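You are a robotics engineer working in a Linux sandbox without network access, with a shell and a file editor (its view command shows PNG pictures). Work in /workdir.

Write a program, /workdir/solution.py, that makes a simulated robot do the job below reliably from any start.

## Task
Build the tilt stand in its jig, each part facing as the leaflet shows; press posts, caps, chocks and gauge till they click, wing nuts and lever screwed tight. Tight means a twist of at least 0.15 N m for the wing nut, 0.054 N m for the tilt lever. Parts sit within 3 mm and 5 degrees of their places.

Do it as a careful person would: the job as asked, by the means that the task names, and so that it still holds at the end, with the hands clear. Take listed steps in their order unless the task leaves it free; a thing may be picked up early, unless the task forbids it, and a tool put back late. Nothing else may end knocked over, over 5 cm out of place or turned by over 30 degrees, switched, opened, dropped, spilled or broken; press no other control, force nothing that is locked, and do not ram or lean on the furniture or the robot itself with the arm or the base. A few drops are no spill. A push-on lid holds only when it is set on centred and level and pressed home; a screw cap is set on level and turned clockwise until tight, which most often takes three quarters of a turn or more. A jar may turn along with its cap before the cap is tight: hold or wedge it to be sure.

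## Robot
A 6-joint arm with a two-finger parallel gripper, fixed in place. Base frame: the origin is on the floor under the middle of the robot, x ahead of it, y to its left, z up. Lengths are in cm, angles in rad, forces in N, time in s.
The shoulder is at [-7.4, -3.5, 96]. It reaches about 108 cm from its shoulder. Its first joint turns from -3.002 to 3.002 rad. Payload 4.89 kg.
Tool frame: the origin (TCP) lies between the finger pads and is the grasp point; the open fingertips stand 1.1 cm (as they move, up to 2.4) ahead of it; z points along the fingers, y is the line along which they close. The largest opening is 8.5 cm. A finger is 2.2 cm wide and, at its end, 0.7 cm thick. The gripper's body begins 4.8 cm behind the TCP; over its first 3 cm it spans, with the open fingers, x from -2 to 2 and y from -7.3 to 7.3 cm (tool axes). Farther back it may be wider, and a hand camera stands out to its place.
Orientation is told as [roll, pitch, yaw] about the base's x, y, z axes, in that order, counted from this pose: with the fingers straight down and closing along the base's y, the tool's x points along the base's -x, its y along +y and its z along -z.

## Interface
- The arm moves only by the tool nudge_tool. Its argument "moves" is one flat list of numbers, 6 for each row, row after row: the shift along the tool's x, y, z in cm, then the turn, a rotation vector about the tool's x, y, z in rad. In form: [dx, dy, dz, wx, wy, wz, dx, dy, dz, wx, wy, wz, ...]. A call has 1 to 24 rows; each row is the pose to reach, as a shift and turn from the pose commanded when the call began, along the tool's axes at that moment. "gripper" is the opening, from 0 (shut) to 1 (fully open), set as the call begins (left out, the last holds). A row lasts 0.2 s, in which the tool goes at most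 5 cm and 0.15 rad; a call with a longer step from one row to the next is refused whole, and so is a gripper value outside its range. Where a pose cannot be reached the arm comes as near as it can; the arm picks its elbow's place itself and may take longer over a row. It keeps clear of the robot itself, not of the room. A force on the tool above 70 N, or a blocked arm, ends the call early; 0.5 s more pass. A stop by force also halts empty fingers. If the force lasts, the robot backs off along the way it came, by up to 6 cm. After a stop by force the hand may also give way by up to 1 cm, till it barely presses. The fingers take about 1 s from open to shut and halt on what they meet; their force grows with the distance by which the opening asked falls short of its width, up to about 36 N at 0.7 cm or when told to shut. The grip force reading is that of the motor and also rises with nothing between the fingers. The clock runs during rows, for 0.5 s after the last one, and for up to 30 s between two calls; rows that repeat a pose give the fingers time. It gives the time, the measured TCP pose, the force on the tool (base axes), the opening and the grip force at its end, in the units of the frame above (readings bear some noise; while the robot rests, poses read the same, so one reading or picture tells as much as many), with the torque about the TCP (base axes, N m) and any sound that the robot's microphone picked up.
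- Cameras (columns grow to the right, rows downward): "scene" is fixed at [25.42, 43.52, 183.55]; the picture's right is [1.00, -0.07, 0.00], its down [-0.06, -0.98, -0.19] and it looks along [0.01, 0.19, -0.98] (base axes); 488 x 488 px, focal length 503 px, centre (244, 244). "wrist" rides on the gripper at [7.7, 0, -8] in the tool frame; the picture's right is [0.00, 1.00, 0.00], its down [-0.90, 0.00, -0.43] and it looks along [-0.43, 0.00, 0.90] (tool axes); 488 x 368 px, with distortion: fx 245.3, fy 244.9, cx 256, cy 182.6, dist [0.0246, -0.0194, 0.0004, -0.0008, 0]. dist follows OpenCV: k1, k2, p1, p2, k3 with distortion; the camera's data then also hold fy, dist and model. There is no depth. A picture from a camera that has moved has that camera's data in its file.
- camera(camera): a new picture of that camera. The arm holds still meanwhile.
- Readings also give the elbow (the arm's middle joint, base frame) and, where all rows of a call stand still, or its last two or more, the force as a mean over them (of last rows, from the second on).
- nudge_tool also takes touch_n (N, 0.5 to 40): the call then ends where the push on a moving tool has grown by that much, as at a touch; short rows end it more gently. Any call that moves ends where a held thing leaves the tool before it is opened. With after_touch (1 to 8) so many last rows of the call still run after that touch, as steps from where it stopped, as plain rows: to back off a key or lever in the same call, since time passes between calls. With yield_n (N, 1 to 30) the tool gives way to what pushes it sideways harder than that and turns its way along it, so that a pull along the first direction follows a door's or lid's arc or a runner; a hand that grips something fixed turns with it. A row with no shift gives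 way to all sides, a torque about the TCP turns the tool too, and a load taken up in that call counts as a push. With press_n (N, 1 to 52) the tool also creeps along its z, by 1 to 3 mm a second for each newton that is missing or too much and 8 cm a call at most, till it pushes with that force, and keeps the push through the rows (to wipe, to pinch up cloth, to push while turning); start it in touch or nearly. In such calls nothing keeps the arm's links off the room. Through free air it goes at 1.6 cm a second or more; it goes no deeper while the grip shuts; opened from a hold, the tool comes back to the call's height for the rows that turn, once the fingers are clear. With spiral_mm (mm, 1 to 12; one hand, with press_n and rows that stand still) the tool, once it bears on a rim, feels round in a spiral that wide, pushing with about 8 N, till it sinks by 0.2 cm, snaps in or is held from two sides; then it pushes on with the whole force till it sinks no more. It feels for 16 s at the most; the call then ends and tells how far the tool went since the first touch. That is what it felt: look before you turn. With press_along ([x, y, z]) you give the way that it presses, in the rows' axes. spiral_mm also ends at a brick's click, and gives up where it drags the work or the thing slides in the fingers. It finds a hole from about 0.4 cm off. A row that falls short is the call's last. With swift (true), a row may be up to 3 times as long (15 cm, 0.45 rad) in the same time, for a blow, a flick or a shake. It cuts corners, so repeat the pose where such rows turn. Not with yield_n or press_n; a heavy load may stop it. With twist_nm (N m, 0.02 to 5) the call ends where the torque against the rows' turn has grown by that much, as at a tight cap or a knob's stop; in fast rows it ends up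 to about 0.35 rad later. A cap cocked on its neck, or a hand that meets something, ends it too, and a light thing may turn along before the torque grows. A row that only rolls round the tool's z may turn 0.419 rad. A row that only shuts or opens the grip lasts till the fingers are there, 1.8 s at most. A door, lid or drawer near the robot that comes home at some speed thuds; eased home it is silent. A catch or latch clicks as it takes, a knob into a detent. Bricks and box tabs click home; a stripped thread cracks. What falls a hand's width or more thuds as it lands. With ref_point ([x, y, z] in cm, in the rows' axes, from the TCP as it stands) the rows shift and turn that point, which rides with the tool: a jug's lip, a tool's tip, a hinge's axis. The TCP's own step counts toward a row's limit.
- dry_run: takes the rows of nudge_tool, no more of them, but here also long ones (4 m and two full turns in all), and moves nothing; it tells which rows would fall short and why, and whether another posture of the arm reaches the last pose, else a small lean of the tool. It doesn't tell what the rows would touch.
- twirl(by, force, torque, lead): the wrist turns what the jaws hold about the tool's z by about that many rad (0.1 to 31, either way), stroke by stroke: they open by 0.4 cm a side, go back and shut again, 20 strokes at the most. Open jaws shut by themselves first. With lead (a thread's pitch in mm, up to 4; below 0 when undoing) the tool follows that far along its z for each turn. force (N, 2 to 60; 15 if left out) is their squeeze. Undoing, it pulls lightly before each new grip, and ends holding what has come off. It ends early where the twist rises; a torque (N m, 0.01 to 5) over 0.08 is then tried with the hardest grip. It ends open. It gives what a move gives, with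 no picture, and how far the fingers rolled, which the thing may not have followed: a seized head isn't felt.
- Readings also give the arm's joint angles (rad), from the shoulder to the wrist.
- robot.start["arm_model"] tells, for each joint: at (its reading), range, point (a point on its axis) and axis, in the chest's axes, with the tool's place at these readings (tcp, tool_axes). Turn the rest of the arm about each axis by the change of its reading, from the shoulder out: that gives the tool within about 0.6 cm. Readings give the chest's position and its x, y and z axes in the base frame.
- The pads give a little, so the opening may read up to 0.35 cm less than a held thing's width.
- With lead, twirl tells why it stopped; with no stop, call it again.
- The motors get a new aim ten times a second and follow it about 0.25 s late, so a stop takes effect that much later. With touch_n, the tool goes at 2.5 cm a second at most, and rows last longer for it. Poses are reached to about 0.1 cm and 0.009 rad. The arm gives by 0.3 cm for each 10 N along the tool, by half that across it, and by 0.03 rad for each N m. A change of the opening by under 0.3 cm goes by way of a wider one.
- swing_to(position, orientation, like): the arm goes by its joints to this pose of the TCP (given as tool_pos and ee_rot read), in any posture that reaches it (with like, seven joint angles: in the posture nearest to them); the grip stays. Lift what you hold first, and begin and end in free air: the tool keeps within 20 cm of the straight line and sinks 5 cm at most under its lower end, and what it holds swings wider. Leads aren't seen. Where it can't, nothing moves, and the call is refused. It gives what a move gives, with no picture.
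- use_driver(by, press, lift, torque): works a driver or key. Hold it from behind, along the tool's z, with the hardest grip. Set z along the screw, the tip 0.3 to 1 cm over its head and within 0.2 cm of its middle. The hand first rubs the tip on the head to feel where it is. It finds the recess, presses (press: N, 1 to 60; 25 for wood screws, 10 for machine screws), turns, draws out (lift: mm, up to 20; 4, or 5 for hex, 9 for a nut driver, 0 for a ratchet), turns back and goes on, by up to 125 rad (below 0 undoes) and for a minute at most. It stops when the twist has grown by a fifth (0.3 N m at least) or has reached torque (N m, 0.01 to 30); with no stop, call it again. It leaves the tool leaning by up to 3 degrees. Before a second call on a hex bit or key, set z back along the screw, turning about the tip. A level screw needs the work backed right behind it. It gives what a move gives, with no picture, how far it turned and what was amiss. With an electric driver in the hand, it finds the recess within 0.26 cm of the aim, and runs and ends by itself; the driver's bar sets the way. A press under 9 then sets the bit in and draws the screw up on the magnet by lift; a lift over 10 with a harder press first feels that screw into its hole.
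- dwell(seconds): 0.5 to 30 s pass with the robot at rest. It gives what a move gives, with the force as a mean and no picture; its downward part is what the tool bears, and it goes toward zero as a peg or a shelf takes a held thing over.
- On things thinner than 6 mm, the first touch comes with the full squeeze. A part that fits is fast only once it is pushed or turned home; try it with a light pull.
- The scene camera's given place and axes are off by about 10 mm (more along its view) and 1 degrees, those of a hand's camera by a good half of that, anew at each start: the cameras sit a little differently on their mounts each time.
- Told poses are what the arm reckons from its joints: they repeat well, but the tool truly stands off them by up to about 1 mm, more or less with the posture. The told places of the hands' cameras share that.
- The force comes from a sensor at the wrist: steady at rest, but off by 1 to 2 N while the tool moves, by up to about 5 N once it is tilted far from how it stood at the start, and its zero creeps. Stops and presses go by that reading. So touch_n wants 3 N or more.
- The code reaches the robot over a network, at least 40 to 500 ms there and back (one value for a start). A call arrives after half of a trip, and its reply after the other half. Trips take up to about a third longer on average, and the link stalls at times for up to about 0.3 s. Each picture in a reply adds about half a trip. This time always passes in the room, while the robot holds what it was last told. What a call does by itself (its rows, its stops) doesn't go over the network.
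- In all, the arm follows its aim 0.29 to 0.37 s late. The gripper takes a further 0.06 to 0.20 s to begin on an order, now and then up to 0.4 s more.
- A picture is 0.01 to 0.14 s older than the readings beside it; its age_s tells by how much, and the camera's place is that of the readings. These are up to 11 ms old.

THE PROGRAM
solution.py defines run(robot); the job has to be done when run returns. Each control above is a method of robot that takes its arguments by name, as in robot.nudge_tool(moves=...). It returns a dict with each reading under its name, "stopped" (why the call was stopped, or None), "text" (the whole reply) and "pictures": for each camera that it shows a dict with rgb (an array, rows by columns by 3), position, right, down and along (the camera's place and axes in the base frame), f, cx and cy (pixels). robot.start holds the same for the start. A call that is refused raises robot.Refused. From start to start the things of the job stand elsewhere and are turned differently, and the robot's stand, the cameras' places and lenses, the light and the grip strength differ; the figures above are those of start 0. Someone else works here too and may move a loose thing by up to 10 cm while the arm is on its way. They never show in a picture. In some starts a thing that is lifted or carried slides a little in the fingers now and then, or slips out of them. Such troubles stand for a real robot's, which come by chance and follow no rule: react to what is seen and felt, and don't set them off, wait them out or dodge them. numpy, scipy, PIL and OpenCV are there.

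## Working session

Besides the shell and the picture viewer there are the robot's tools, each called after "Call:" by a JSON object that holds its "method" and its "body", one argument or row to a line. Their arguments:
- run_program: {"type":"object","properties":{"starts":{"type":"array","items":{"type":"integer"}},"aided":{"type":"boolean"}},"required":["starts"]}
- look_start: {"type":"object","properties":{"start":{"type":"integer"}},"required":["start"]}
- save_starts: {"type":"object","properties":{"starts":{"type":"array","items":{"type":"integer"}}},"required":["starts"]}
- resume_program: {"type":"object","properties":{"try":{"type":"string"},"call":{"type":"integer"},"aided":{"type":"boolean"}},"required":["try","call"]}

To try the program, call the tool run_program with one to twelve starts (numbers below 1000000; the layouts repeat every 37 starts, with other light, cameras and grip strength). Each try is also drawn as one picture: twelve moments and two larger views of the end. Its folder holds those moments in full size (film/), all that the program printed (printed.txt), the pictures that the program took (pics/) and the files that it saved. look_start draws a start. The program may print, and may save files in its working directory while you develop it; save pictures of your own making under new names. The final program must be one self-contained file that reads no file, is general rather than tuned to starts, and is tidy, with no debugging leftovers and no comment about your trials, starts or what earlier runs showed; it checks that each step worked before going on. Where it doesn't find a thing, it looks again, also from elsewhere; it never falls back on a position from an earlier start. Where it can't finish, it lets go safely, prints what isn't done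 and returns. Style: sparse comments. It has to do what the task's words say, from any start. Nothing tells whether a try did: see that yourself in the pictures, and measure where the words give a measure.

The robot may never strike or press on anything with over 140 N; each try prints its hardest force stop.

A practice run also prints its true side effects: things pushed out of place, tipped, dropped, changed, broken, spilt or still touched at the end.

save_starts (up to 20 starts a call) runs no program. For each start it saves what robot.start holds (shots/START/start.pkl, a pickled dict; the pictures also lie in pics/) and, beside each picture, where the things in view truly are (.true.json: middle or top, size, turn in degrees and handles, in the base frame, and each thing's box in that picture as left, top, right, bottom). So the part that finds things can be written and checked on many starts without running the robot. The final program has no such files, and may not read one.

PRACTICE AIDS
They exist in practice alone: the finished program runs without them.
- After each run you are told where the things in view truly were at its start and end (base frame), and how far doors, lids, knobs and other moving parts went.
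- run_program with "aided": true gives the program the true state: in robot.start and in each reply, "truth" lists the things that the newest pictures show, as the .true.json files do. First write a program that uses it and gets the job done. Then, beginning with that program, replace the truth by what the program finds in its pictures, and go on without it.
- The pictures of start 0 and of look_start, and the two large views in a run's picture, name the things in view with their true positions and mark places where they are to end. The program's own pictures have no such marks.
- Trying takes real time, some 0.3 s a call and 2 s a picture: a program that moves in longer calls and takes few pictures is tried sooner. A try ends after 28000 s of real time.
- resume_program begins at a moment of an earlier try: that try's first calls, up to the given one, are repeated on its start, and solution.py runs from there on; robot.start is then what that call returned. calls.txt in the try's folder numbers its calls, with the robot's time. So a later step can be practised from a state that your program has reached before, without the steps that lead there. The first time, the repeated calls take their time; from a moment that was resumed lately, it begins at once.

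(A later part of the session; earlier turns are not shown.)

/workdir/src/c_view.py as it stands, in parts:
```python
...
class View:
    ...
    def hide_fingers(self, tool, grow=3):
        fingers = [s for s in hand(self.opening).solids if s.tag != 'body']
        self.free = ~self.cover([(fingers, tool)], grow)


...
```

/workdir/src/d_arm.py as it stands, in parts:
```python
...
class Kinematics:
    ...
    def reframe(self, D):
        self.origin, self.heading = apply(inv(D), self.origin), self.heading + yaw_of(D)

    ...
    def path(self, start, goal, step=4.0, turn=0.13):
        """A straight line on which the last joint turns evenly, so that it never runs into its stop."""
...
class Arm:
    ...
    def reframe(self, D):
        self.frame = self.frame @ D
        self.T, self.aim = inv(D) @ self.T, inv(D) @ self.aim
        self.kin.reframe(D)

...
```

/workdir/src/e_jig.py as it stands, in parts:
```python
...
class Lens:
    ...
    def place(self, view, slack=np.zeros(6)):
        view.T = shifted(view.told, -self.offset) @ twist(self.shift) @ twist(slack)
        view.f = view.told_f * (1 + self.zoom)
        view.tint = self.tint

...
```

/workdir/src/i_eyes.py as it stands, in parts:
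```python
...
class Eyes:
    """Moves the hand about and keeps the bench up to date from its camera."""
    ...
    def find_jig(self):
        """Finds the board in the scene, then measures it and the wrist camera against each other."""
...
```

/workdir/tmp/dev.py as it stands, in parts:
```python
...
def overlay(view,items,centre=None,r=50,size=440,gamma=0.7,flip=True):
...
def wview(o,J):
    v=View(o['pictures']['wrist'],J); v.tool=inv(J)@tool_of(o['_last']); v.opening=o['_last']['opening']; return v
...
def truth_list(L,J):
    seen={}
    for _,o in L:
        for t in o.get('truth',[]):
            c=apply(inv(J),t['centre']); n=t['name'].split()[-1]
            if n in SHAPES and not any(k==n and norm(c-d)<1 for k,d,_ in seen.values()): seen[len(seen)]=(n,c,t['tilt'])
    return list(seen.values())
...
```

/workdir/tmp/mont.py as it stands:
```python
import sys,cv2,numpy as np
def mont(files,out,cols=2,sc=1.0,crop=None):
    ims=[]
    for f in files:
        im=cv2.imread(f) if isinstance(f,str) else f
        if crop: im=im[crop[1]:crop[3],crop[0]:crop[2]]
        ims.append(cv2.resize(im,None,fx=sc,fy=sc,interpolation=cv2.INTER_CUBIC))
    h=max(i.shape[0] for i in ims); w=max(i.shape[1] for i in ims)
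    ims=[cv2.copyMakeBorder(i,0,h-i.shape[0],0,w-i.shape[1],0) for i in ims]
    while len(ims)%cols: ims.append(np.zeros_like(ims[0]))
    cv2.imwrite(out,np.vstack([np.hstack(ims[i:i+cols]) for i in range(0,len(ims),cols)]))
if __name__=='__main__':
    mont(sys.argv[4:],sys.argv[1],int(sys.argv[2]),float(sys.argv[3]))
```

Call:
{"method": "run_program", "body": {
  "starts": [2,4,7,8,14,18,19,20,23,26,29,32],
  "aided": true
}}

```text
start 2: the program crashed; ended at 31 s after 27 calls; force stops 0; side effects: none; picture: runs/012_start2/film.png
truly, at the start (base frame, cm): bearing upright middle [54.5, 21.4, 78.9], turned 93.0 degrees; thick washer middle [45.8, 34.2, 76.8], turned -45.0 degrees; bearing upright middle [40.4, 30.3, 77.1], turned 46.0 degrees; thick washer middle [50.1, 38.5, 76.8], turned -45.0 degrees; tilt platform middle [92.4, 14.2, 78.0], turned -45.0 degrees; wing nut middle [58.6, 54.2, 76.7], turned 68.0 degrees; rest post middle [76.0, 5.3, 78.5], turned -45.0 degrees; wing nut middle [51.5, 30.5, 76.7], turned 18.0 degrees; rest post middle [79.5, 1.8, 78.5], turned -45.0 degrees; bearing cap middle [49.8, 49.1, 76.5], turned 107.0 degrees; wheel chock middle [53.7, 55.9, 75.8], turned 13.0 degrees; bearing cap middle [63.3, 53.7, 76.5], turned 140.0 degrees; wheel chock middle [40.5, 43.3, 74.8], turned 173.0 degrees; angle gauge middle [42.5, 49.0, 75.5], turned 7.0 degrees; tilt lever middle [92.1, -2.7, 79.2], turned -27.0 degrees; stand base middle [71.1, 23.0, 77.3], turned -45.0 degrees
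truly, at the end (base frame, cm): bearing upright middle [54.5, 21.4, 78.9], turned 93.0 degrees; thick washer middle [45.8, 34.2, 76.8], turned -45.0 degrees; bearing upright middle [40.4, 30.3, 77.1], turned 46.0 degrees; thick washer middle [50.1, 38.5, 76.8], turned -45.0 degrees; tilt platform middle [92.4, 14.2, 78.0], turned -45.0 degrees; wing nut middle [58.6, 54.2, 76.7], turned 68.0 degrees; rest post middle [76.0, 5.3, 78.5], turned -45.0 degrees; wing nut middle [51.5, 30.5, 76.7], turned 18.0 degrees; rest post middle [79.5, 1.8, 78.5], turned -45.0 degrees; bearing cap middle [49.8, 49.1, 76.5], turned 107.0 degrees; wheel chock middle [53.7, 55.9, 75.8], turned 13.0 degrees; bearing cap middle [63.3, 53.7, 76.5], turned 140.0 degrees; wheel chock middle [40.5, 43.3, 74.8], turned 173.0 degrees; angle gauge middle [42.5, 49.0, 75.5], turned 7.0 degrees; tilt lever middle [92.1, -2.7, 79.2], turned -27.0 degrees; stand base middle [71.1, 23.0, 77.3], turned -45.0 degrees
jig [-0.    -0.044  0.16   0.    -0.    -0.001] 13 29.1 57
Traceback (most recent call last):
  File "solution.py", line 1388, in run
    todo=[t for t in things.values() if t['name'].split()[-1] in ('cap','gauge') or (t['tilt']>0 and t['name'].split()[-1] in SHAPES)]
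                                                                                     ~^^^^^^^^
KeyError: 'tilt'

start 4: the program ran to its end; ended at 79 s after 51 calls; force stops 0; side effects: none; picture: runs/012_start4/film.png
truly, at the start (base frame, cm): bearing upright middle [48.1, 41.2, 78.9], turned -80.0 degrees; thick washer middle [38.7, 41.2, 76.8], turned -45.0 degrees; bearing upright middle [47.8, 58.2, 78.9], turned -71.0 degrees; thick washer middle [43.1, 45.6, 76.8], turned -45.0 degrees; tilt platform middle [85.3, 21.3, 78.0], turned -45.0 degrees; wing nut middle [43.9, 63.7, 74.9], turned -111.0 degrees; rest post middle [68.9, 12.4, 78.5], turned -45.0 degrees; wing nut middle [36.0, 36.4, 74.7], turned 118.0 degrees; rest post middle [72.5, 8.8, 78.5], turned -45.0 degrees; bearing cap middle [39.2, 48.1, 76.5], turned -136.0 degrees; wheel chock middle [64.5, 44.8, 76.6], turned 135.0 degrees; bearing cap middle [71.0, 41.7, 76.5], turned 139.0 degrees; wheel chock middle [45.7, 26.7, 74.8], turned -152.0 degrees; angle gauge middle [32.5, 44.3, 77.3], turned -16.0 degrees; tilt lever middle [60.3, 13.1, 77.4], turned 133.0 degrees; stand base middle [64.0, 30.1, 77.3], turned -45.0 degrees
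truly, at the end (base frame, cm): bearing upright middle [48.1, 41.2, 78.9], turned -80.0 degrees; thick washer middle [38.7, 41.2, 76.8], turned -45.0 degrees; bearing upright middle [47.8, 58.2, 78.9], turned -71.0 degrees; thick washer middle [43.1, 45.6, 76.8], turned -45.0 degrees; tilt platform middle [85.3, 21.3, 78.0], turned -45.0 degrees; wing nut middle [43.9, 63.7, 74.9], turned -111.0 degrees; rest post middle [68.9, 12.4, 78.5], turned -45.0 degrees; rest post middle [72.5, 8.8, 78.5], turned -45.0 degrees; bearing cap middle [39.2, 48.1, 76.5], turned -136.0 degrees; wheel chock middle [64.5, 44.8, 76.6], turned 135.0 degrees; bearing cap middle [71.0, 41.7, 76.5], turned 139.0 degrees; wheel chock middle [45.7, 26.7, 74.8], turned -152.0 degrees; angle gauge middle [32.5, 44.3, 77.3], turned -16.0 degrees; tilt lever middle [60.3, 13.1, 77.4], turned 133.0 degrees; blue project board middle [65.8, 31.8, 75.8], turned -45.0 degrees; stand base middle [64.0, 30.1, 77.3], turned -45.0 degrees
jig [-0.016 -0.035 -0.001 -0.     0.    -0.   ] 13 36.6 60
done 77.9 111 [] 0

start 7: the program crashed; ended at 30 s after 27 calls; force stops 0; side effects: none; picture: runs/012_start7/film.png
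truly, at the start (base frame, cm): bearing upright middle [44.8, 50.1, 78.9], turned -106.0 degrees; thick washer middle [42.2, 37.7, 76.8], turned -45.0 degrees; bearing upright middle [48.6, 32.5, 78.9], turned 64.0 degrees; thick washer middle [46.6, 42.1, 76.8], turned -45.0 degrees; tilt platform middle [88.9, 17.7, 78.0], turned -45.0 degrees; wing nut middle [53.5, 37.3, 76.7], turned 146.0 degrees; rest post middle [72.5, 8.8, 78.5], turned -45.0 degrees; wing nut middle [74.3, 34.6, 76.7], turned 91.0 degrees; rest post middle [76.0, 5.3, 78.5], turned -45.0 degrees; bearing cap middle [39.1, 31.3, 74.7], turned 38.0 degrees; wheel chock middle [46.5, 58.3, 74.8], turned 21.0 degrees; bearing cap middle [35.6, 50.4, 74.7], turned 149.0 degrees; wheel chock middle [80.4, 32.7, 76.6], turned -7.0 degrees; angle gauge middle [55.1, 59.6, 77.3], turned 82.0 degrees; tilt lever middle [58.8, 15.1, 77.4], turned -2.0 degrees; stand base middle [67.5, 26.5, 77.3], turned -45.0 degrees
truly, at the end (base frame, cm): bearing upright middle [44.8, 50.1, 78.9], turned -106.0 degrees; thick washer middle [42.2, 37.7, 76.8], turned -45.0 degrees; bearing upright middle [48.6, 32.5, 78.9], turned 64.0 degrees; thick washer middle [46.6, 42.1, 76.8], turned -45.0 degrees; tilt platform middle [88.9, 17.7, 78.0], turned -45.0 degrees; wing nut middle [53.5, 37.3, 76.7], turned 146.0 degrees; rest post middle [72.5, 8.8, 78.5], turned -45.0 degrees; wing nut middle [74.3, 34.6, 76.7], turned 91.0 degrees; rest post middle [76.0, 5.3, 78.5], turned -45.0 degrees; bearing cap middle [39.1, 31.3, 74.7], turned 38.0 degrees; wheel chock middle [46.5, 58.3, 74.8], turned 21.0 degrees; bearing cap middle [35.6, 50.4, 74.7], turned 149.0 degrees; wheel chock middle [80.4, 32.7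, 76.6], turned -7.0 degrees; angle gauge middle [55.1, 59.6, 77.3], turned 82.0 degrees; tilt lever middle [58.8, 15.1, 77.4], turned -2.0 degrees; stand base middle [67.5, 26.5, 77.3], turned -45.0 degrees
jig [ 0.     0.021 -0.116  0.     0.    -0.   ] 13 28.0 51
Traceback (most recent call last):
  File "solution.py", line 1388, in run
    todo=[t for t in things.values() if t['name'].split()[-1] in ('cap','gauge') or (t['tilt']>0 and t['name'].split()[-1] in SHAPES)]
                                                                                     ~^^^^^^^^
KeyError: 'tilt'

start 8: the program crashed; ended at 40 s after 27 calls; force stops 0; side effects: none; picture: runs/012_start8/film.png
truly, at the start (base frame, cm): bearing upright middle [36.5, 43.6, 77.1], turned 82.0 degrees; thick washer middle [45.8, 34.2, 76.8], turned -45.0 degrees; bearing upright middle [57.5, 43.9, 78.9], turned -34.0 degrees; thick washer middle [50.1, 38.5, 76.8], turned -45.0 degrees; tilt platform middle [92.4, 14.2, 78.0], turned -45.0 degrees; wing nut middle [51.5, 46.7, 76.7], turned 160.0 degrees; rest post middle [76.0, 5.3, 78.5], turned -45.0 degrees; wing nut middle [49.7, 51.1, 74.9], turned -117.0 degrees; rest post middle [79.5, 1.8, 78.5], turned -45.0 degrees; bearing cap middle [65.8, 54.1, 76.5], turned -56.0 degrees; wheel chock middle [45.7, 25.6, 74.8], turned -133.0 degrees; bearing cap middle [61.7, 16.5, 76.5], turned 27.0 degrees; wheel chock middle [58.9, 54.4, 76.6], turned 179.0 degrees; angle gauge middle [77.2, 39.9, 77.3], turned 156.0 degrees; tilt lever middle [93.3, -4.2, 77.4], turned 59.0 degrees; stand base middle [71.1, 23.0, 77.3], turned -45.0 degrees
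truly, at the end (base frame, cm): bearing upright middle [36.5, 43.6, 77.1], turned 82.0 degrees; thick washer middle [45.8, 34.2, 76.8], turned -45.0 degrees; bearing upright middle [57.5, 43.9, 78.9], turned -34.0 degrees; thick washer middle [50.1, 38.5, 76.8], turned -45.0 degrees; tilt platform middle [92.4, 14.2, 78.0], turned -45.0 degrees; wing nut middle [51.5, 46.7, 76.7], turned 160.0 degrees; rest post middle [76.0, 5.3, 78.5], turned -45.0 degrees; wing nut middle [49.7, 51.1, 74.9], turned -117.0 degrees; rest post middle [79.5, 1.8, 78.5], turned -45.0 degrees; bearing cap middle [65.8, 54.1, 76.5], turned -56.0 degrees; wheel chock middle [45.7, 25.6, 74.8], turned -133.0 degrees; bearing cap middle [61.7, 16.5, 76.5], turned 27.0 degrees; wheel chock middle [58.9, 54.4, 76.6], turned 179.0 degrees; angle gauge middle [77.2, 39.9, 77.3], turned 156.0 degrees; tilt lever middle [93.3, -4.2, 77.4], turned 59.0 degrees; stand base middle [71.1, 23.0, 77.3], turned -45.0 degrees
jig [-0.051 -0.123 -0.142 -0.     0.     0.001] 13 36.4 64
Traceback (most recent call last):
  File "solution.py", line 1388, in run
    todo=[t for t in things.values() if t['name'].split()[-1] in ('cap','gauge') or (t['tilt']>0 and t['name'].split()[-1] in SHAPES)]
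                                                                                     ~^^^^^^^^
KeyError: 'tilt'

start 14: the program ran to its end; ended at 53 s after 45 calls; force stops 0; side effects: none; picture: runs/012_start14/film.png
truly, at the start (base frame, cm): bearing upright middle [14.1, 88.1, 78.9], turned 6.0 degrees; thick washer middle [13.2, 61.5, 76.8], turned 0.0 degrees; bearing upright middle [6.2, 75.1, 78.9], turned 77.0 degrees; thick washer middle [13.2, 67.7, 76.8], turned 0.0 degrees; tilt platform middle [60.3, 80.4, 78.0], turned 0.0 degrees; wing nut middle [2.5, 81.1, 74.9], turned 26.0 degrees; rest post middle [55.0, 62.5, 78.5], turned 0.0 degrees; wing nut middle [30.4, 56.4, 74.9], turned -10.0 degrees; rest post middle [60.0, 62.5, 78.5], turned 0.0 degrees; bearing cap middle [26.5, 56.7, 75.7], turned -177.0 degrees; wheel chock middle [24.6, 78.2, 76.6], turned 106.0 degrees; bearing cap middle [15.8, 80.6, 76.5], turned -112.0 degrees; wheel chock middle [30.6, 84.5, 76.6], turned 20.0 degrees; angle gauge middle [0.5, 60.6, 75.5], turned 64.0 degrees; tilt lever middle [45.4, 86.2, 79.2], turned -88.0 degrees
truly, at the end (base frame, cm): bearing upright middle [14.1, 88.1, 78.9], turned 6.0 degrees; thick washer middle [13.2, 61.5, 76.8], turned 0.0 degrees; bearing upright middle [6.2, 75.1, 78.9], turned 77.0 degrees; tilt platform middle [60.3, 80.4, 78.0], turned 0.0 degrees; wing nut middle [2.5, 81.1, 74.9], turned 26.0 degrees; rest post middle [55.0, 62.5, 78.5], turned 0.0 degrees; wing nut middle [30.4, 56.4, 74.9], turned -10.0 degrees; rest post middle [60.0, 62.5, 78.5], turned 0.0 degrees; bearing cap middle [26.5, 56.7, 75.7], turned -177.0 degrees; wheel chock middle [24.6, 78.2, 76.6], turned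 106.0 degrees; bearing cap middle [15.8, 80.6, 76.5], turned -112.0 degrees; wheel chock middle [30.6, 84.5, 76.6], turned 20.0 degrees; angle gauge middle [0.5, 60.6, 75.5], turned 64.0 degrees; tilt lever middle [45.4, 86.2, 79.2], turned -88.0 degrees; stand base middle [39.0, 71.5, 77.3], turned 0.0 degrees; blue project board middle [39.0, 74.0, 75.8], turned 0.0 degrees
jig [-0.141  0.02   0.073 -0.     0.     0.002] 13 27.7 55
done 52.8 92 [] 0

start 18: the program ran to its end; ended at 60 s after 51 calls; force stops 0; side effects: none; picture: runs/012_start18/film.png
truly, at the start (base frame, cm): bearing upright middle [0.9, 71.1, 78.9], turned 74.0 degrees; thick washer middle [8.2, 61.5, 76.8], turned 0.0 degrees; bearing upright middle [45.8, 58.1, 78.9], turned -91.0 degrees; thick washer middle [8.2, 67.7, 76.8], turned 0.0 degrees; tilt platform middle [55.3, 80.4, 78.0], turned 0.0 degrees; wing nut middle [-5.7, 63.2, 74.9], turned 106.0 degrees; rest post middle [50.0, 62.5, 78.5], turned 0.0 degrees; wing nut middle [0.6, 82.3, 76.7], turned 35.0 degrees; rest post middle [55.0, 62.5, 78.5], turned 0.0 degrees; bearing cap middle [14.5, 86.7, 76.5], turned 167.0 degrees; wheel chock middle [47.0, 69.6, 76.6], turned -7.0 degrees; bearing cap middle [22.2, 86.2, 76.5], turned -4.0 degrees; wheel chock middle [14.8, 72.7, 76.6], turned 79.0 degrees; angle gauge middle [30.5, 87.5, 77.3], turned 160.0 degrees; tilt lever middle [71.5, 64.4, 75.0], turned -98.0 degrees
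truly, at the end (base frame, cm): bearing upright middle [0.9, 71.1, 78.9], turned 74.0 degrees; thick washer middle [8.2, 61.5, 76.8], turned 0.0 degrees; bearing upright middle [45.8, 58.1, 78.9], turned -91.0 degrees; thick washer middle [8.2, 67.7, 76.8], turned 0.0 degrees; tilt platform middle [55.3, 80.4, 78.0], turned 0.0 degrees; wing nut middle [-5.7, 63.2, 74.9], turned 106.0 degrees; rest post middle [50.0, 62.5, 78.5], turned 0.0 degrees; wing nut middle [0.6, 82.3, 76.7], turned 35.0 degrees; rest post middle [55.0, 62.5, 78.5], turned 0.0 degrees; bearing cap middle [14.5, 86.7, 76.5], turned 167.0 degrees; wheel chock middle [47.0, 69.6, 76.6], turned -7.0 degrees; bearing cap middle [22.2, 86.2, 76.5], turned -4.0 degrees; wheel chock middle [14.8, 72.7, 76.6], turned 79.0 degrees; angle gauge middle [30.5, 87.5, 77.3], turned 160.0 degrees; tilt lever middle [71.5, 64.4, 75.0], turned -98.0 degrees; stand base middle [34.0, 71.5, 77.3], turned 0.0 degrees
jig [ 0.035 -0.034  0.02  -0.    -0.     0.   ] 13 27.8 54
done 60.3 102 [] 0

start 19: the program ran to its end; ended at 65 s after 45 calls; force stops 0; side effects: none; picture: runs/012_start19/film.png
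truly, at the start (base frame, cm): bearing upright middle [56.9, 73.7, 78.9], turned 96.0 degrees; thick washer middle [42.2, 51.8, 76.8], turned -45.0 degrees; bearing upright middle [59.1, 60.5, 78.9], turned -114.0 degrees; thick washer middle [46.6, 56.2, 76.8], turned -45.0 degrees; tilt platform middle [88.9, 31.9, 78.0], turned -45.0 degrees; wing nut middle [50.3, 42.8, 76.7], turned 119.0 degrees; rest post middle [72.5, 23.0, 78.5], turned -45.0 degrees; wing nut middle [39.2, 47.0, 74.9], turned 149.0 degrees; rest post middle [76.0, 19.4, 78.5], turned -45.0 degrees; bearing cap middle [64.8, 71.3, 75.7], turned 135.0 degrees; wheel chock middle [37.6, 63.9, 74.8], turned -12.0 degrees; bearing cap middle [57.6, 52.0, 76.5], turned 39.0 degrees; wheel chock middle [46.5, 67.1, 76.6], turned -56.0 degrees; angle gauge middle [66.8, 57.3, 77.3], turned -116.0 degrees; tilt lever middle [81.7, 6.2, 77.4], turned -70.0 degrees
truly, at the end (base frame, cm): bearing upright middle [56.9, 73.7, 78.9], turned 96.0 degrees; thick washer middle [42.2, 51.8, 76.8], turned -45.0 degrees; bearing upright middle [59.1, 60.5, 78.9], turned -114.0 degrees; thick washer middle [46.6, 56.2, 76.8], turned -45.0 degrees; tilt platform middle [88.9, 31.9, 78.0], turned -45.0 degrees; wing nut middle [50.3, 42.8, 76.7], turned 119.0 degrees; rest post middle [72.5, 23.0, 78.5], turned -45.0 degrees; wing nut middle [39.2, 47.0, 74.9], turned 149.0 degrees; rest post middle [76.0, 19.4, 78.5], turned -45.0 degrees; bearing cap middle [64.8, 71.3, 75.7], turned 135.0 degrees; wheel chock middle [37.6, 63.9, 74.8], turned -12.0 degrees; bearing cap middle [57.6, 52.0, 76.5], turned 39.0 degrees; wheel chock middle [46.5, 67.1, 76.6], turned -56.0 degrees; angle gauge middle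 [66.8, 57.3, 77.3], turned -116.0 degrees; tilt lever middle [81.7, 6.2, 77.4], turned -70.0 degrees; blue project board middle [69.3, 42.4, 75.8], turned -45.0 degrees
jig [ 0.028 -0.017  0.019  0.     0.    -0.   ] 13 34.5 58
done 64.0 98 [] 0

start 20: the program ran to its end; ended at 63 s after 45 calls; force stops 0; side effects: none; picture: runs/012_start20/film.png
truly, at the start (base frame, cm): bearing upright middle [63.7, 37.5, 78.9], turned -45.0 degrees; thick washer middle [52.8, 41.2, 76.8], turned -45.0 degrees; bearing upright middle [65.8, 48.5, 78.9], turned -76.0 degrees; thick washer middle [57.2, 45.6, 76.8], turned -45.0 degrees; tilt platform middle [99.5, 21.3, 78.0], turned -45.0 degrees; wing nut middle [65.9, 63.5, 76.7], turned 119.0 degrees; rest post middle [83.1, 12.4, 78.5], turned -45.0 degrees; wing nut middle [56.9, 62.4, 74.9], turned 120.0 degrees; rest post middle [86.6, 8.8, 78.5], turned -45.0 degrees; bearing cap middle [44.8, 52.0, 74.7], turned -95.0 degrees; wheel chock middle [71.8, 53.0, 76.6], turned -102.0 degrees; bearing cap middle [72.7, 63.4, 75.7], turned -74.0 degrees; wheel chock middle [71.0, 44.0, 76.6], turned -128.0 degrees; angle gauge middle [58.5, 52.9, 77.3], turned -99.0 degrees; tilt lever middle [101.3, 2.9, 77.4], turned 90.0 degrees; stand base middle [78.1, 30.1, 77.3], turned -45.0 degrees
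truly, at the end (base frame, cm): bearing upright middle [63.7, 37.5, 78.9], turned -45.0 degrees; bearing upright middle [65.8, 48.5, 78.9], turned -76.0 degrees; thick washer middle [57.2, 45.6, 76.8], turned -45.0 degrees; tilt platform middle [99.5, 21.3, 78.0], turned -45.0 degrees; wing nut middle [65.9, 63.5, 76.7], turned 119.0 degrees; rest post middle [83.1, 12.4, 78.5], turned -45.0 degrees; wing nut middle [56.9, 62.4, 74.9], turned 120.0 degrees; rest post middle [86.6, 8.8, 78.5], turned -45.0 degrees; bearing cap middle [44.8, 52.0, 74.7], turned -95.0 degrees; wheel chock middle [71.8, 53.0, 76.6], turned -102.0 degrees; bearing cap middle [72.7, 63.4, 75.7], turned -74.0 degrees; angle gauge middle [58.5, 52.9, 77.3], turned -99.0 degrees; tilt lever middle [101.3, 2.9, 77.4], turned 90.0 degrees; tilt stand leaflet middle [103.3, 50.8, 87.3], turned -46.0 degrees; blue project board middle [79.9, 31.8, 75.8], turned -45.0 degrees; stand base middle [78.1, 30.1, 77.3], turned -45.0 degrees
jig [ 0.079 -0.021  0.081 -0.    -0.     0.   ] 13 34.2 64
done 62.7 103 [] 0

start 23: the program ran to its end; ended at 56 s after 45 calls; force stops 0; side effects: none; picture: runs/012_start23/film.png
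truly, at the start (base frame, cm): bearing upright middle [42.9, 53.0, 78.9], turned -130.0 degrees; thick washer middle [8.2, 56.5, 76.8], turned 0.0 degrees; bearing upright middle [8.0, 70.8, 78.9], turned 12.0 degrees; thick washer middle [8.2, 62.7, 76.8], turned 0.0 degrees; tilt platform middle [55.3, 75.4, 78.0], turned 0.0 degrees; wing nut middle [19.5, 60.6, 76.7], turned -118.0 degrees; rest post middle [50.0, 57.5, 78.5], turned 0.0 degrees; wing nut middle [7.9, 86.7, 74.9], turned -111.0 degrees; rest post middle [55.0, 57.5, 78.5], turned 0.0 degrees; bearing cap middle [18.9, 79.7, 76.5], turned -33.0 degrees; wheel chock middle [24.6, 84.0, 76.6], turned 102.0 degrees; bearing cap middle [12.9, 62.6, 76.5], turned 108.0 degrees; wheel chock middle [31.8, 78.5, 76.6], turned -152.0 degrees; angle gauge middle [-5.1, 67.9, 75.9], turned -141.0 degrees; tilt lever middle [71.7, 58.6, 77.4], turned 77.0 degrees; stand base middle [34.0, 66.5, 77.3], turned 0.0 degrees
truly, at the end (base frame, cm): bearing upright middle [42.9, 53.0, 78.9], turned -130.0 degrees; bearing upright middle [8.0, 70.8, 78.9], turned 12.0 degrees; thick washer middle [8.2, 62.7, 76.8], turned 0.0 degrees; tilt platform middle [55.3, 75.4, 78.0], turned 0.0 degrees; wing nut middle [19.5, 60.6, 76.7], turned -118.0 degrees; rest post middle [50.0, 57.5, 78.5], turned 0.0 degrees; wing nut middle [7.9, 86.7, 74.9], turned -111.0 degrees; rest post middle [55.0, 57.5, 78.5], turned 0.0 degrees; bearing cap middle [18.9, 79.7, 76.5], turned -33.0 degrees; wheel chock middle [24.6, 84.0, 76.6], turned 102.0 degrees; wheel chock middle [31.8, 78.5, 76.6], turned -152.0 degrees; angle gauge middle [-5.1, 67.9, 75.9], turned -141.0 degrees; tilt lever middle [71.7, 58.6, 77.4], turned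 77.0 degrees; blue project board middle [34.0, 69.0, 75.8], turned 0.0 degrees; stand base middle [34.0, 66.5, 77.3], turned 0.0 degrees; tilt stand leaflet middle [45.1, 96.5, 87.3], turned 0.0 degrees
jig [-0.015 -0.029 -0.132 -0.     0.     0.001] 13 30.6 57
done 56.0 101 [] 0

start 26: the program ran to its end; ended at 60 s after 51 calls; force stops 0; side effects: none; picture: runs/012_start26/film.png
truly, at the start (base frame, cm): bearing upright middle [0.1, 57.1, 78.0], turned 109.0 degrees; thick washer middle [13.2, 56.5, 76.8], turned 0.0 degrees; bearing upright middle [8.8, 79.7, 78.9], turned 164.0 degrees; thick washer middle [13.2, 62.7, 76.8], turned 0.0 degrees; tilt platform middle [60.3, 75.4, 78.0], turned 0.0 degrees; wing nut middle [28.0, 54.1, 76.7], turned -24.0 degrees; rest post middle [55.0, 57.5, 78.5], turned 0.0 degrees; wing nut middle [1.4, 69.3, 74.9], turned 145.0 degrees; rest post middle [60.0, 57.5, 78.5], turned 0.0 degrees; bearing cap middle [28.2, 77.3, 76.5], turned 41.0 degrees; wheel chock middle [46.8, 77.9, 76.6], turned -158.0 degrees; bearing cap middle [1.0, 75.7, 74.7], turned 160.0 degrees; wheel chock middle [35.1, 80.5, 76.6], turned 176.0 degrees; angle gauge middle [19.1, 79.1, 77.3], turned 61.0 degrees; tilt lever middle [51.3, 51.1, 77.4], turned -144.0 degrees; stand base middle [39.0, 66.5, 77.3], turned 0.0 degrees
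truly, at the end (base frame, cm): bearing upright middle [0.1, 57.1, 78.0], turned 109.0 degrees; thick washer middle [13.2, 56.5, 76.8], turned 0.0 degrees; bearing upright middle [8.8, 79.7, 78.9], turned 164.0 degrees; thick washer middle [13.2, 62.7, 76.8], turned 0.0 degrees; tilt platform middle [60.3, 75.4, 78.0], turned 0.0 degrees; wing nut middle [28.0, 54.1, 76.7], turned -24.0 degrees; rest post middle [55.0, 57.5, 78.5], turned 0.0 degrees; wing nut middle [1.4, 69.3, 74.9], turned 145.0 degrees; rest post middle [60.0, 57.5, 78.5], turned 0.0 degrees; bearing cap middle [28.2, 77.3, 76.5], turned 41.0 degrees; bearing cap middle [1.0, 75.7, 74.7], turned 160.0 degrees; wheel chock middle [35.1, 80.5, 76.6], turned 176.0 degrees; angle gauge middle [19.1, 79.1, 77.3], turned 61.0 degrees; tilt lever middle [51.3, 51.1, 77.4], turned -144.0 degrees; blue project board middle [39.0, 69.0, 75.8], turned 0.0 degrees; stand base middle [39.0, 66.5, 77.3], turned 0.0 degrees
jig [-0.044  0.018 -0.029  0.     0.     0.001] 13 28.0 49
done 60.2 93 [] 0

start 29: the program ran to its end; ended at 69 s after 51 calls; force stops 0; side effects: none; picture: runs/012_start29/film.png
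truly, at the start (base frame, cm): bearing upright middle [28.1, 57.2, 77.1], turned 77.0 degrees; thick washer middle [38.7, 48.3, 76.8], turned -45.0 degrees; bearing upright middle [43.9, 72.3, 74.8], turned -39.0 degrees; thick washer middle [43.1, 52.7, 76.8], turned -45.0 degrees; tilt platform middle [86.4, 25.5, 78.0], turned -35.0 degrees; wing nut middle [48.4, 35.1, 76.7], turned -30.0 degrees; rest post middle [68.9, 19.4, 78.5], turned -45.0 degrees; wing nut middle [48.3, 54.9, 76.7], turned 137.0 degrees; rest post middle [72.5, 15.9, 78.5], turned -45.0 degrees; bearing cap middle [59.8, 56.2, 76.5], turned -165.0 degrees; wheel chock middle [75.8, 48.1, 76.6], turned -32.0 degrees; bearing cap middle [78.4, 40.9, 76.5], turned 148.0 degrees; wheel chock middle [37.8, 64.6, 74.8], turned -38.0 degrees; angle gauge middle [55.0, 69.7, 77.3], turned -148.0 degrees; tilt lever middle [76.9, 2.1, 77.4], turned 35.0 degrees; stand base middle [64.0, 37.1, 77.3], turned -45.0 degrees
truly, at the end (base frame, cm): bearing upright middle [28.1, 57.2, 77.1], turned 77.0 degrees; thick washer middle [38.7, 48.3, 76.8], turned -45.0 degrees; bearing upright middle [43.9, 72.3, 74.8], turned -39.0 degrees; thick washer middle [43.1, 52.7, 76.8], turned -45.0 degrees; tilt platform middle [86.4, 25.5, 78.0], turned -35.0 degrees; wing nut middle [48.4, 35.1, 76.7], turned -30.0 degrees; rest post middle [68.9, 19.4, 78.5], turned -45.0 degrees; wing nut middle [48.3, 54.9, 76.7], turned 137.0 degrees; rest post middle [72.5, 15.9, 78.5], turned -45.0 degrees; bearing cap middle [59.8, 56.2, 76.5], turned -165.0 degrees; wheel chock middle [75.8, 48.1, 76.6], turned -32.0 degrees; bearing cap middle [78.4, 40.9, 76.5], turned 148.0 degrees; wheel chock middle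 [37.8, 64.6, 74.8], turned -38.0 degrees; angle gauge middle [55.0, 69.7, 77.3], turned -148.0 degrees; tilt lever middle [76.9, 2.1, 77.4], turned 35.0 degrees; tilt stand leaflet middle [90.6, 54.2, 87.3], turned -41.0 degrees
jig [-0.019 -0.061  0.024 -0.    -0.    -0.   ] 13 31.9 58
done 69.0 112 [] 0

start 32: the program ran to its end; ended at 70 s after 51 calls; force stops 0; side effects: none; picture: runs/012_start32/film.png
truly, at the start (base frame, cm): bearing upright middle [11.7, 87.0, 78.9], turned -171.0 degrees; thick washer middle [13.2, 61.5, 76.8], turned 0.0 degrees; bearing upright middle [18.5, 66.6, 78.9], turned 0.0 degrees; thick washer middle [13.2, 67.7, 76.8], turned 0.0 degrees; tilt platform middle [60.3, 80.4, 78.0], turned 0.0 degrees; wing nut middle [30.8, 56.7, 75.2], turned 125.0 degrees; rest post middle [55.0, 62.5, 78.5], turned 0.0 degrees; wing nut middle [9.1, 72.7, 76.7], turned -177.0 degrees; rest post middle [60.0, 62.5, 78.5], turned 0.0 degrees; bearing cap middle [4.9, 55.5, 74.7], turned 118.0 degrees; wheel chock middle [38.0, 58.9, 76.6], turned 92.0 degrees; bearing cap middle [34.2, 84.0, 76.5], turned 179.0 degrees; wheel chock middle [18.4, 74.9, 76.6], turned -135.0 degrees; angle gauge middle [2.6, 70.4, 75.5], turned -24.0 degrees; tilt lever middle [70.5, 58.2, 79.2], turned -65.0 degrees
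truly, at the end (base frame, cm): bearing upright middle [11.7, 87.0, 78.9], turned -171.0 degrees; thick washer middle [13.2, 61.5, 76.8], turned 0.0 degrees; bearing upright middle [18.5, 66.6, 78.9], turned 0.0 degrees; thick washer middle [13.2, 67.7, 76.8], turned 0.0 degrees; tilt platform middle [60.3, 80.4, 78.0], turned 0.0 degrees; rest post middle [55.0, 62.5, 78.5], turned 0.0 degrees; wing nut middle [9.1, 72.7, 76.7], turned -177.0 degrees; rest post middle [60.0, 62.5, 78.5], turned 0.0 degrees; bearing cap middle [4.9, 55.5, 74.7], turned 118.0 degrees; wheel chock middle [38.0, 58.9, 76.6], turned 92.0 degrees; bearing cap middle [34.2, 84.0, 76.5], turned 179.0 degrees; wheel chock middle [18.4, 74.9, 76.6], turned -135.0 degrees; angle gauge middle [2.6, 70.4, 75.5], turned -24.0 degrees; tilt lever middle [70.5, 58.2, 79.2], turned -65.0 degrees; blue project board middle [39.0, 74.0, 75.8], turned 0.0 degrees; stand base middle [39.0, 71.5, 77.3], turned 0.0 degrees
jig [ 0.079  0.091 -0.126  0.    -0.    -0.001] 13 33.4 57
done 69.1 106 [] 0
```

```bash
cd /workdir && cat >> tmp/dev.py <<'E'
class Replay:
    class Refused(Exception): pass
    def __init__(s,run):
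        s.L=pickle.load(open(glob.glob(f'/workdir/runs/{run}/log.pkl')[0],'rb')); s.start=s.L[0][1]; s.i=1
    def __getattr__(s,name):
        def f(**kw):
            t,o=s.L[s.i]; s.i+=1
            assert (name=='camera')==t.startswith('cam:'),(name,t,s.i)
            return o
        return f
import os
def surveyed(run,fresh=False):
    R=Replay(run); f=f'/workdir/tmp/cal_{run}.pkl'; e=Eyes(R)
    if fresh or not os.path.exists(f):
        e.find_jig(); pickle.dump((e.arm.frame,e.lens.__dict__,e.bench.leaflet),open(f,'wb'))
    else:
        J,e.lens.__dict__,e.bench.leaflet=pickle.load(open(f,'rb')); e.arm.reframe(J)
    V=[]
    for t,o in R.L:
        if t.startswith('cam:') and 'wrist' in o['pictures']:
            v=wview(o,e.arm.frame); e.lens.place(v,e.lens.slacks[len(V)] if len(V)<len(e.lens.slacks) else np.zeros(6)); v.hide_fingers(v.tool); v.tag=t[4:]; v.n=o['_n']; V.append(v)
    return e,V,R.L
RUNS=['012_start%d'%s for s in (2,4,7,8,14,18,19,20,23,26,29,32)]
E
sed -i "s/seen\[len(seen)\]=(n,c,t\['tilt'\])/seen[len(seen)]=(n,c,t.get('tilt',0))/" tmp/dev.py
cat > tmp/t.py <<'E'
exec(open('/workdir/tmp/dev.py').read())
ims=[]
for r in RUNS:
    e,V,L=surveyed(r); W=[v for v in V if v.tag=='survey']
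    print(r,e.lens.shift,e.lens.tint,e.bench.leaflet[:3,3])
    if r.endswith('t14'): mont([overlay(v,[],size=488) for v in W[1:]],'tmp/a.png',4)
E
time python3 tmp/t.py
```

```text
012_start2 [ 0.042  0.39   0.569  0.009 -0.005  0.005] [-0.128 -0.113  4.923] [ 7.  23.6 -1.8]
012_start4 [ 0.795  0.499 -0.86   0.003  0.005  0.004] [-0.102 -0.124  4.644] [-5.  22.9 -1.8]
012_start7 [-0.088  0.183  1.236 -0.001 -0.001  0.002] [-0.122 -0.116  4.647] [-5.  21.5 -1.8]
012_start8 [-0.224 -0.429 -0.612  0.001 -0.004  0.002] [-0.136 -0.119  4.393] [-3.  24.3 -1.8]
012_start14 [ 0.298 -0.16   0.178  0.004  0.002  0.005] [-0.087 -0.127  4.621] [ 3.  24.3 -1.8]
012_start18 [-0.233  0.153  0.204  0.012  0.005 -0.003] [-0.128 -0.206  4.646] [ 3.  23.6 -1.8]
012_start19 [-0.175 -0.187 -0.141  0.006  0.002 -0.004] [-0.113 -0.084  4.554] [ 7.  21.5 -1.8]
012_start20 [-0.815  0.008  0.001 -0.004  0.003  0.002] [-0.157 -0.155  4.342] [ 3.  23.6 -1.8]
012_start23 [-0.636 -0.346  0.507  0.004  0.007 -0.003] [-0.104 -0.071  4.346] [11.  20.8 -1.8]
012_start26 [ 0.199  0.175  0.396  0.005  0.006 -0.002] [-0.109 -0.11   4.59 ] [-1.  20.8 -1.8]
012_start29 [ 0.198  0.319 -1.219  0.012  0.007  0.007] [-0.072 -0.12   4.736] [ 7.  21.5 -1.8]
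012_start32 [ 0.567 -0.367  0.268  0.    -0.008  0.018] [-0.043 -0.09   4.668] [ 1.  24.3 -1.8]
real	0m44.753s
user	0m44.858s
sys	0m0.255s
```

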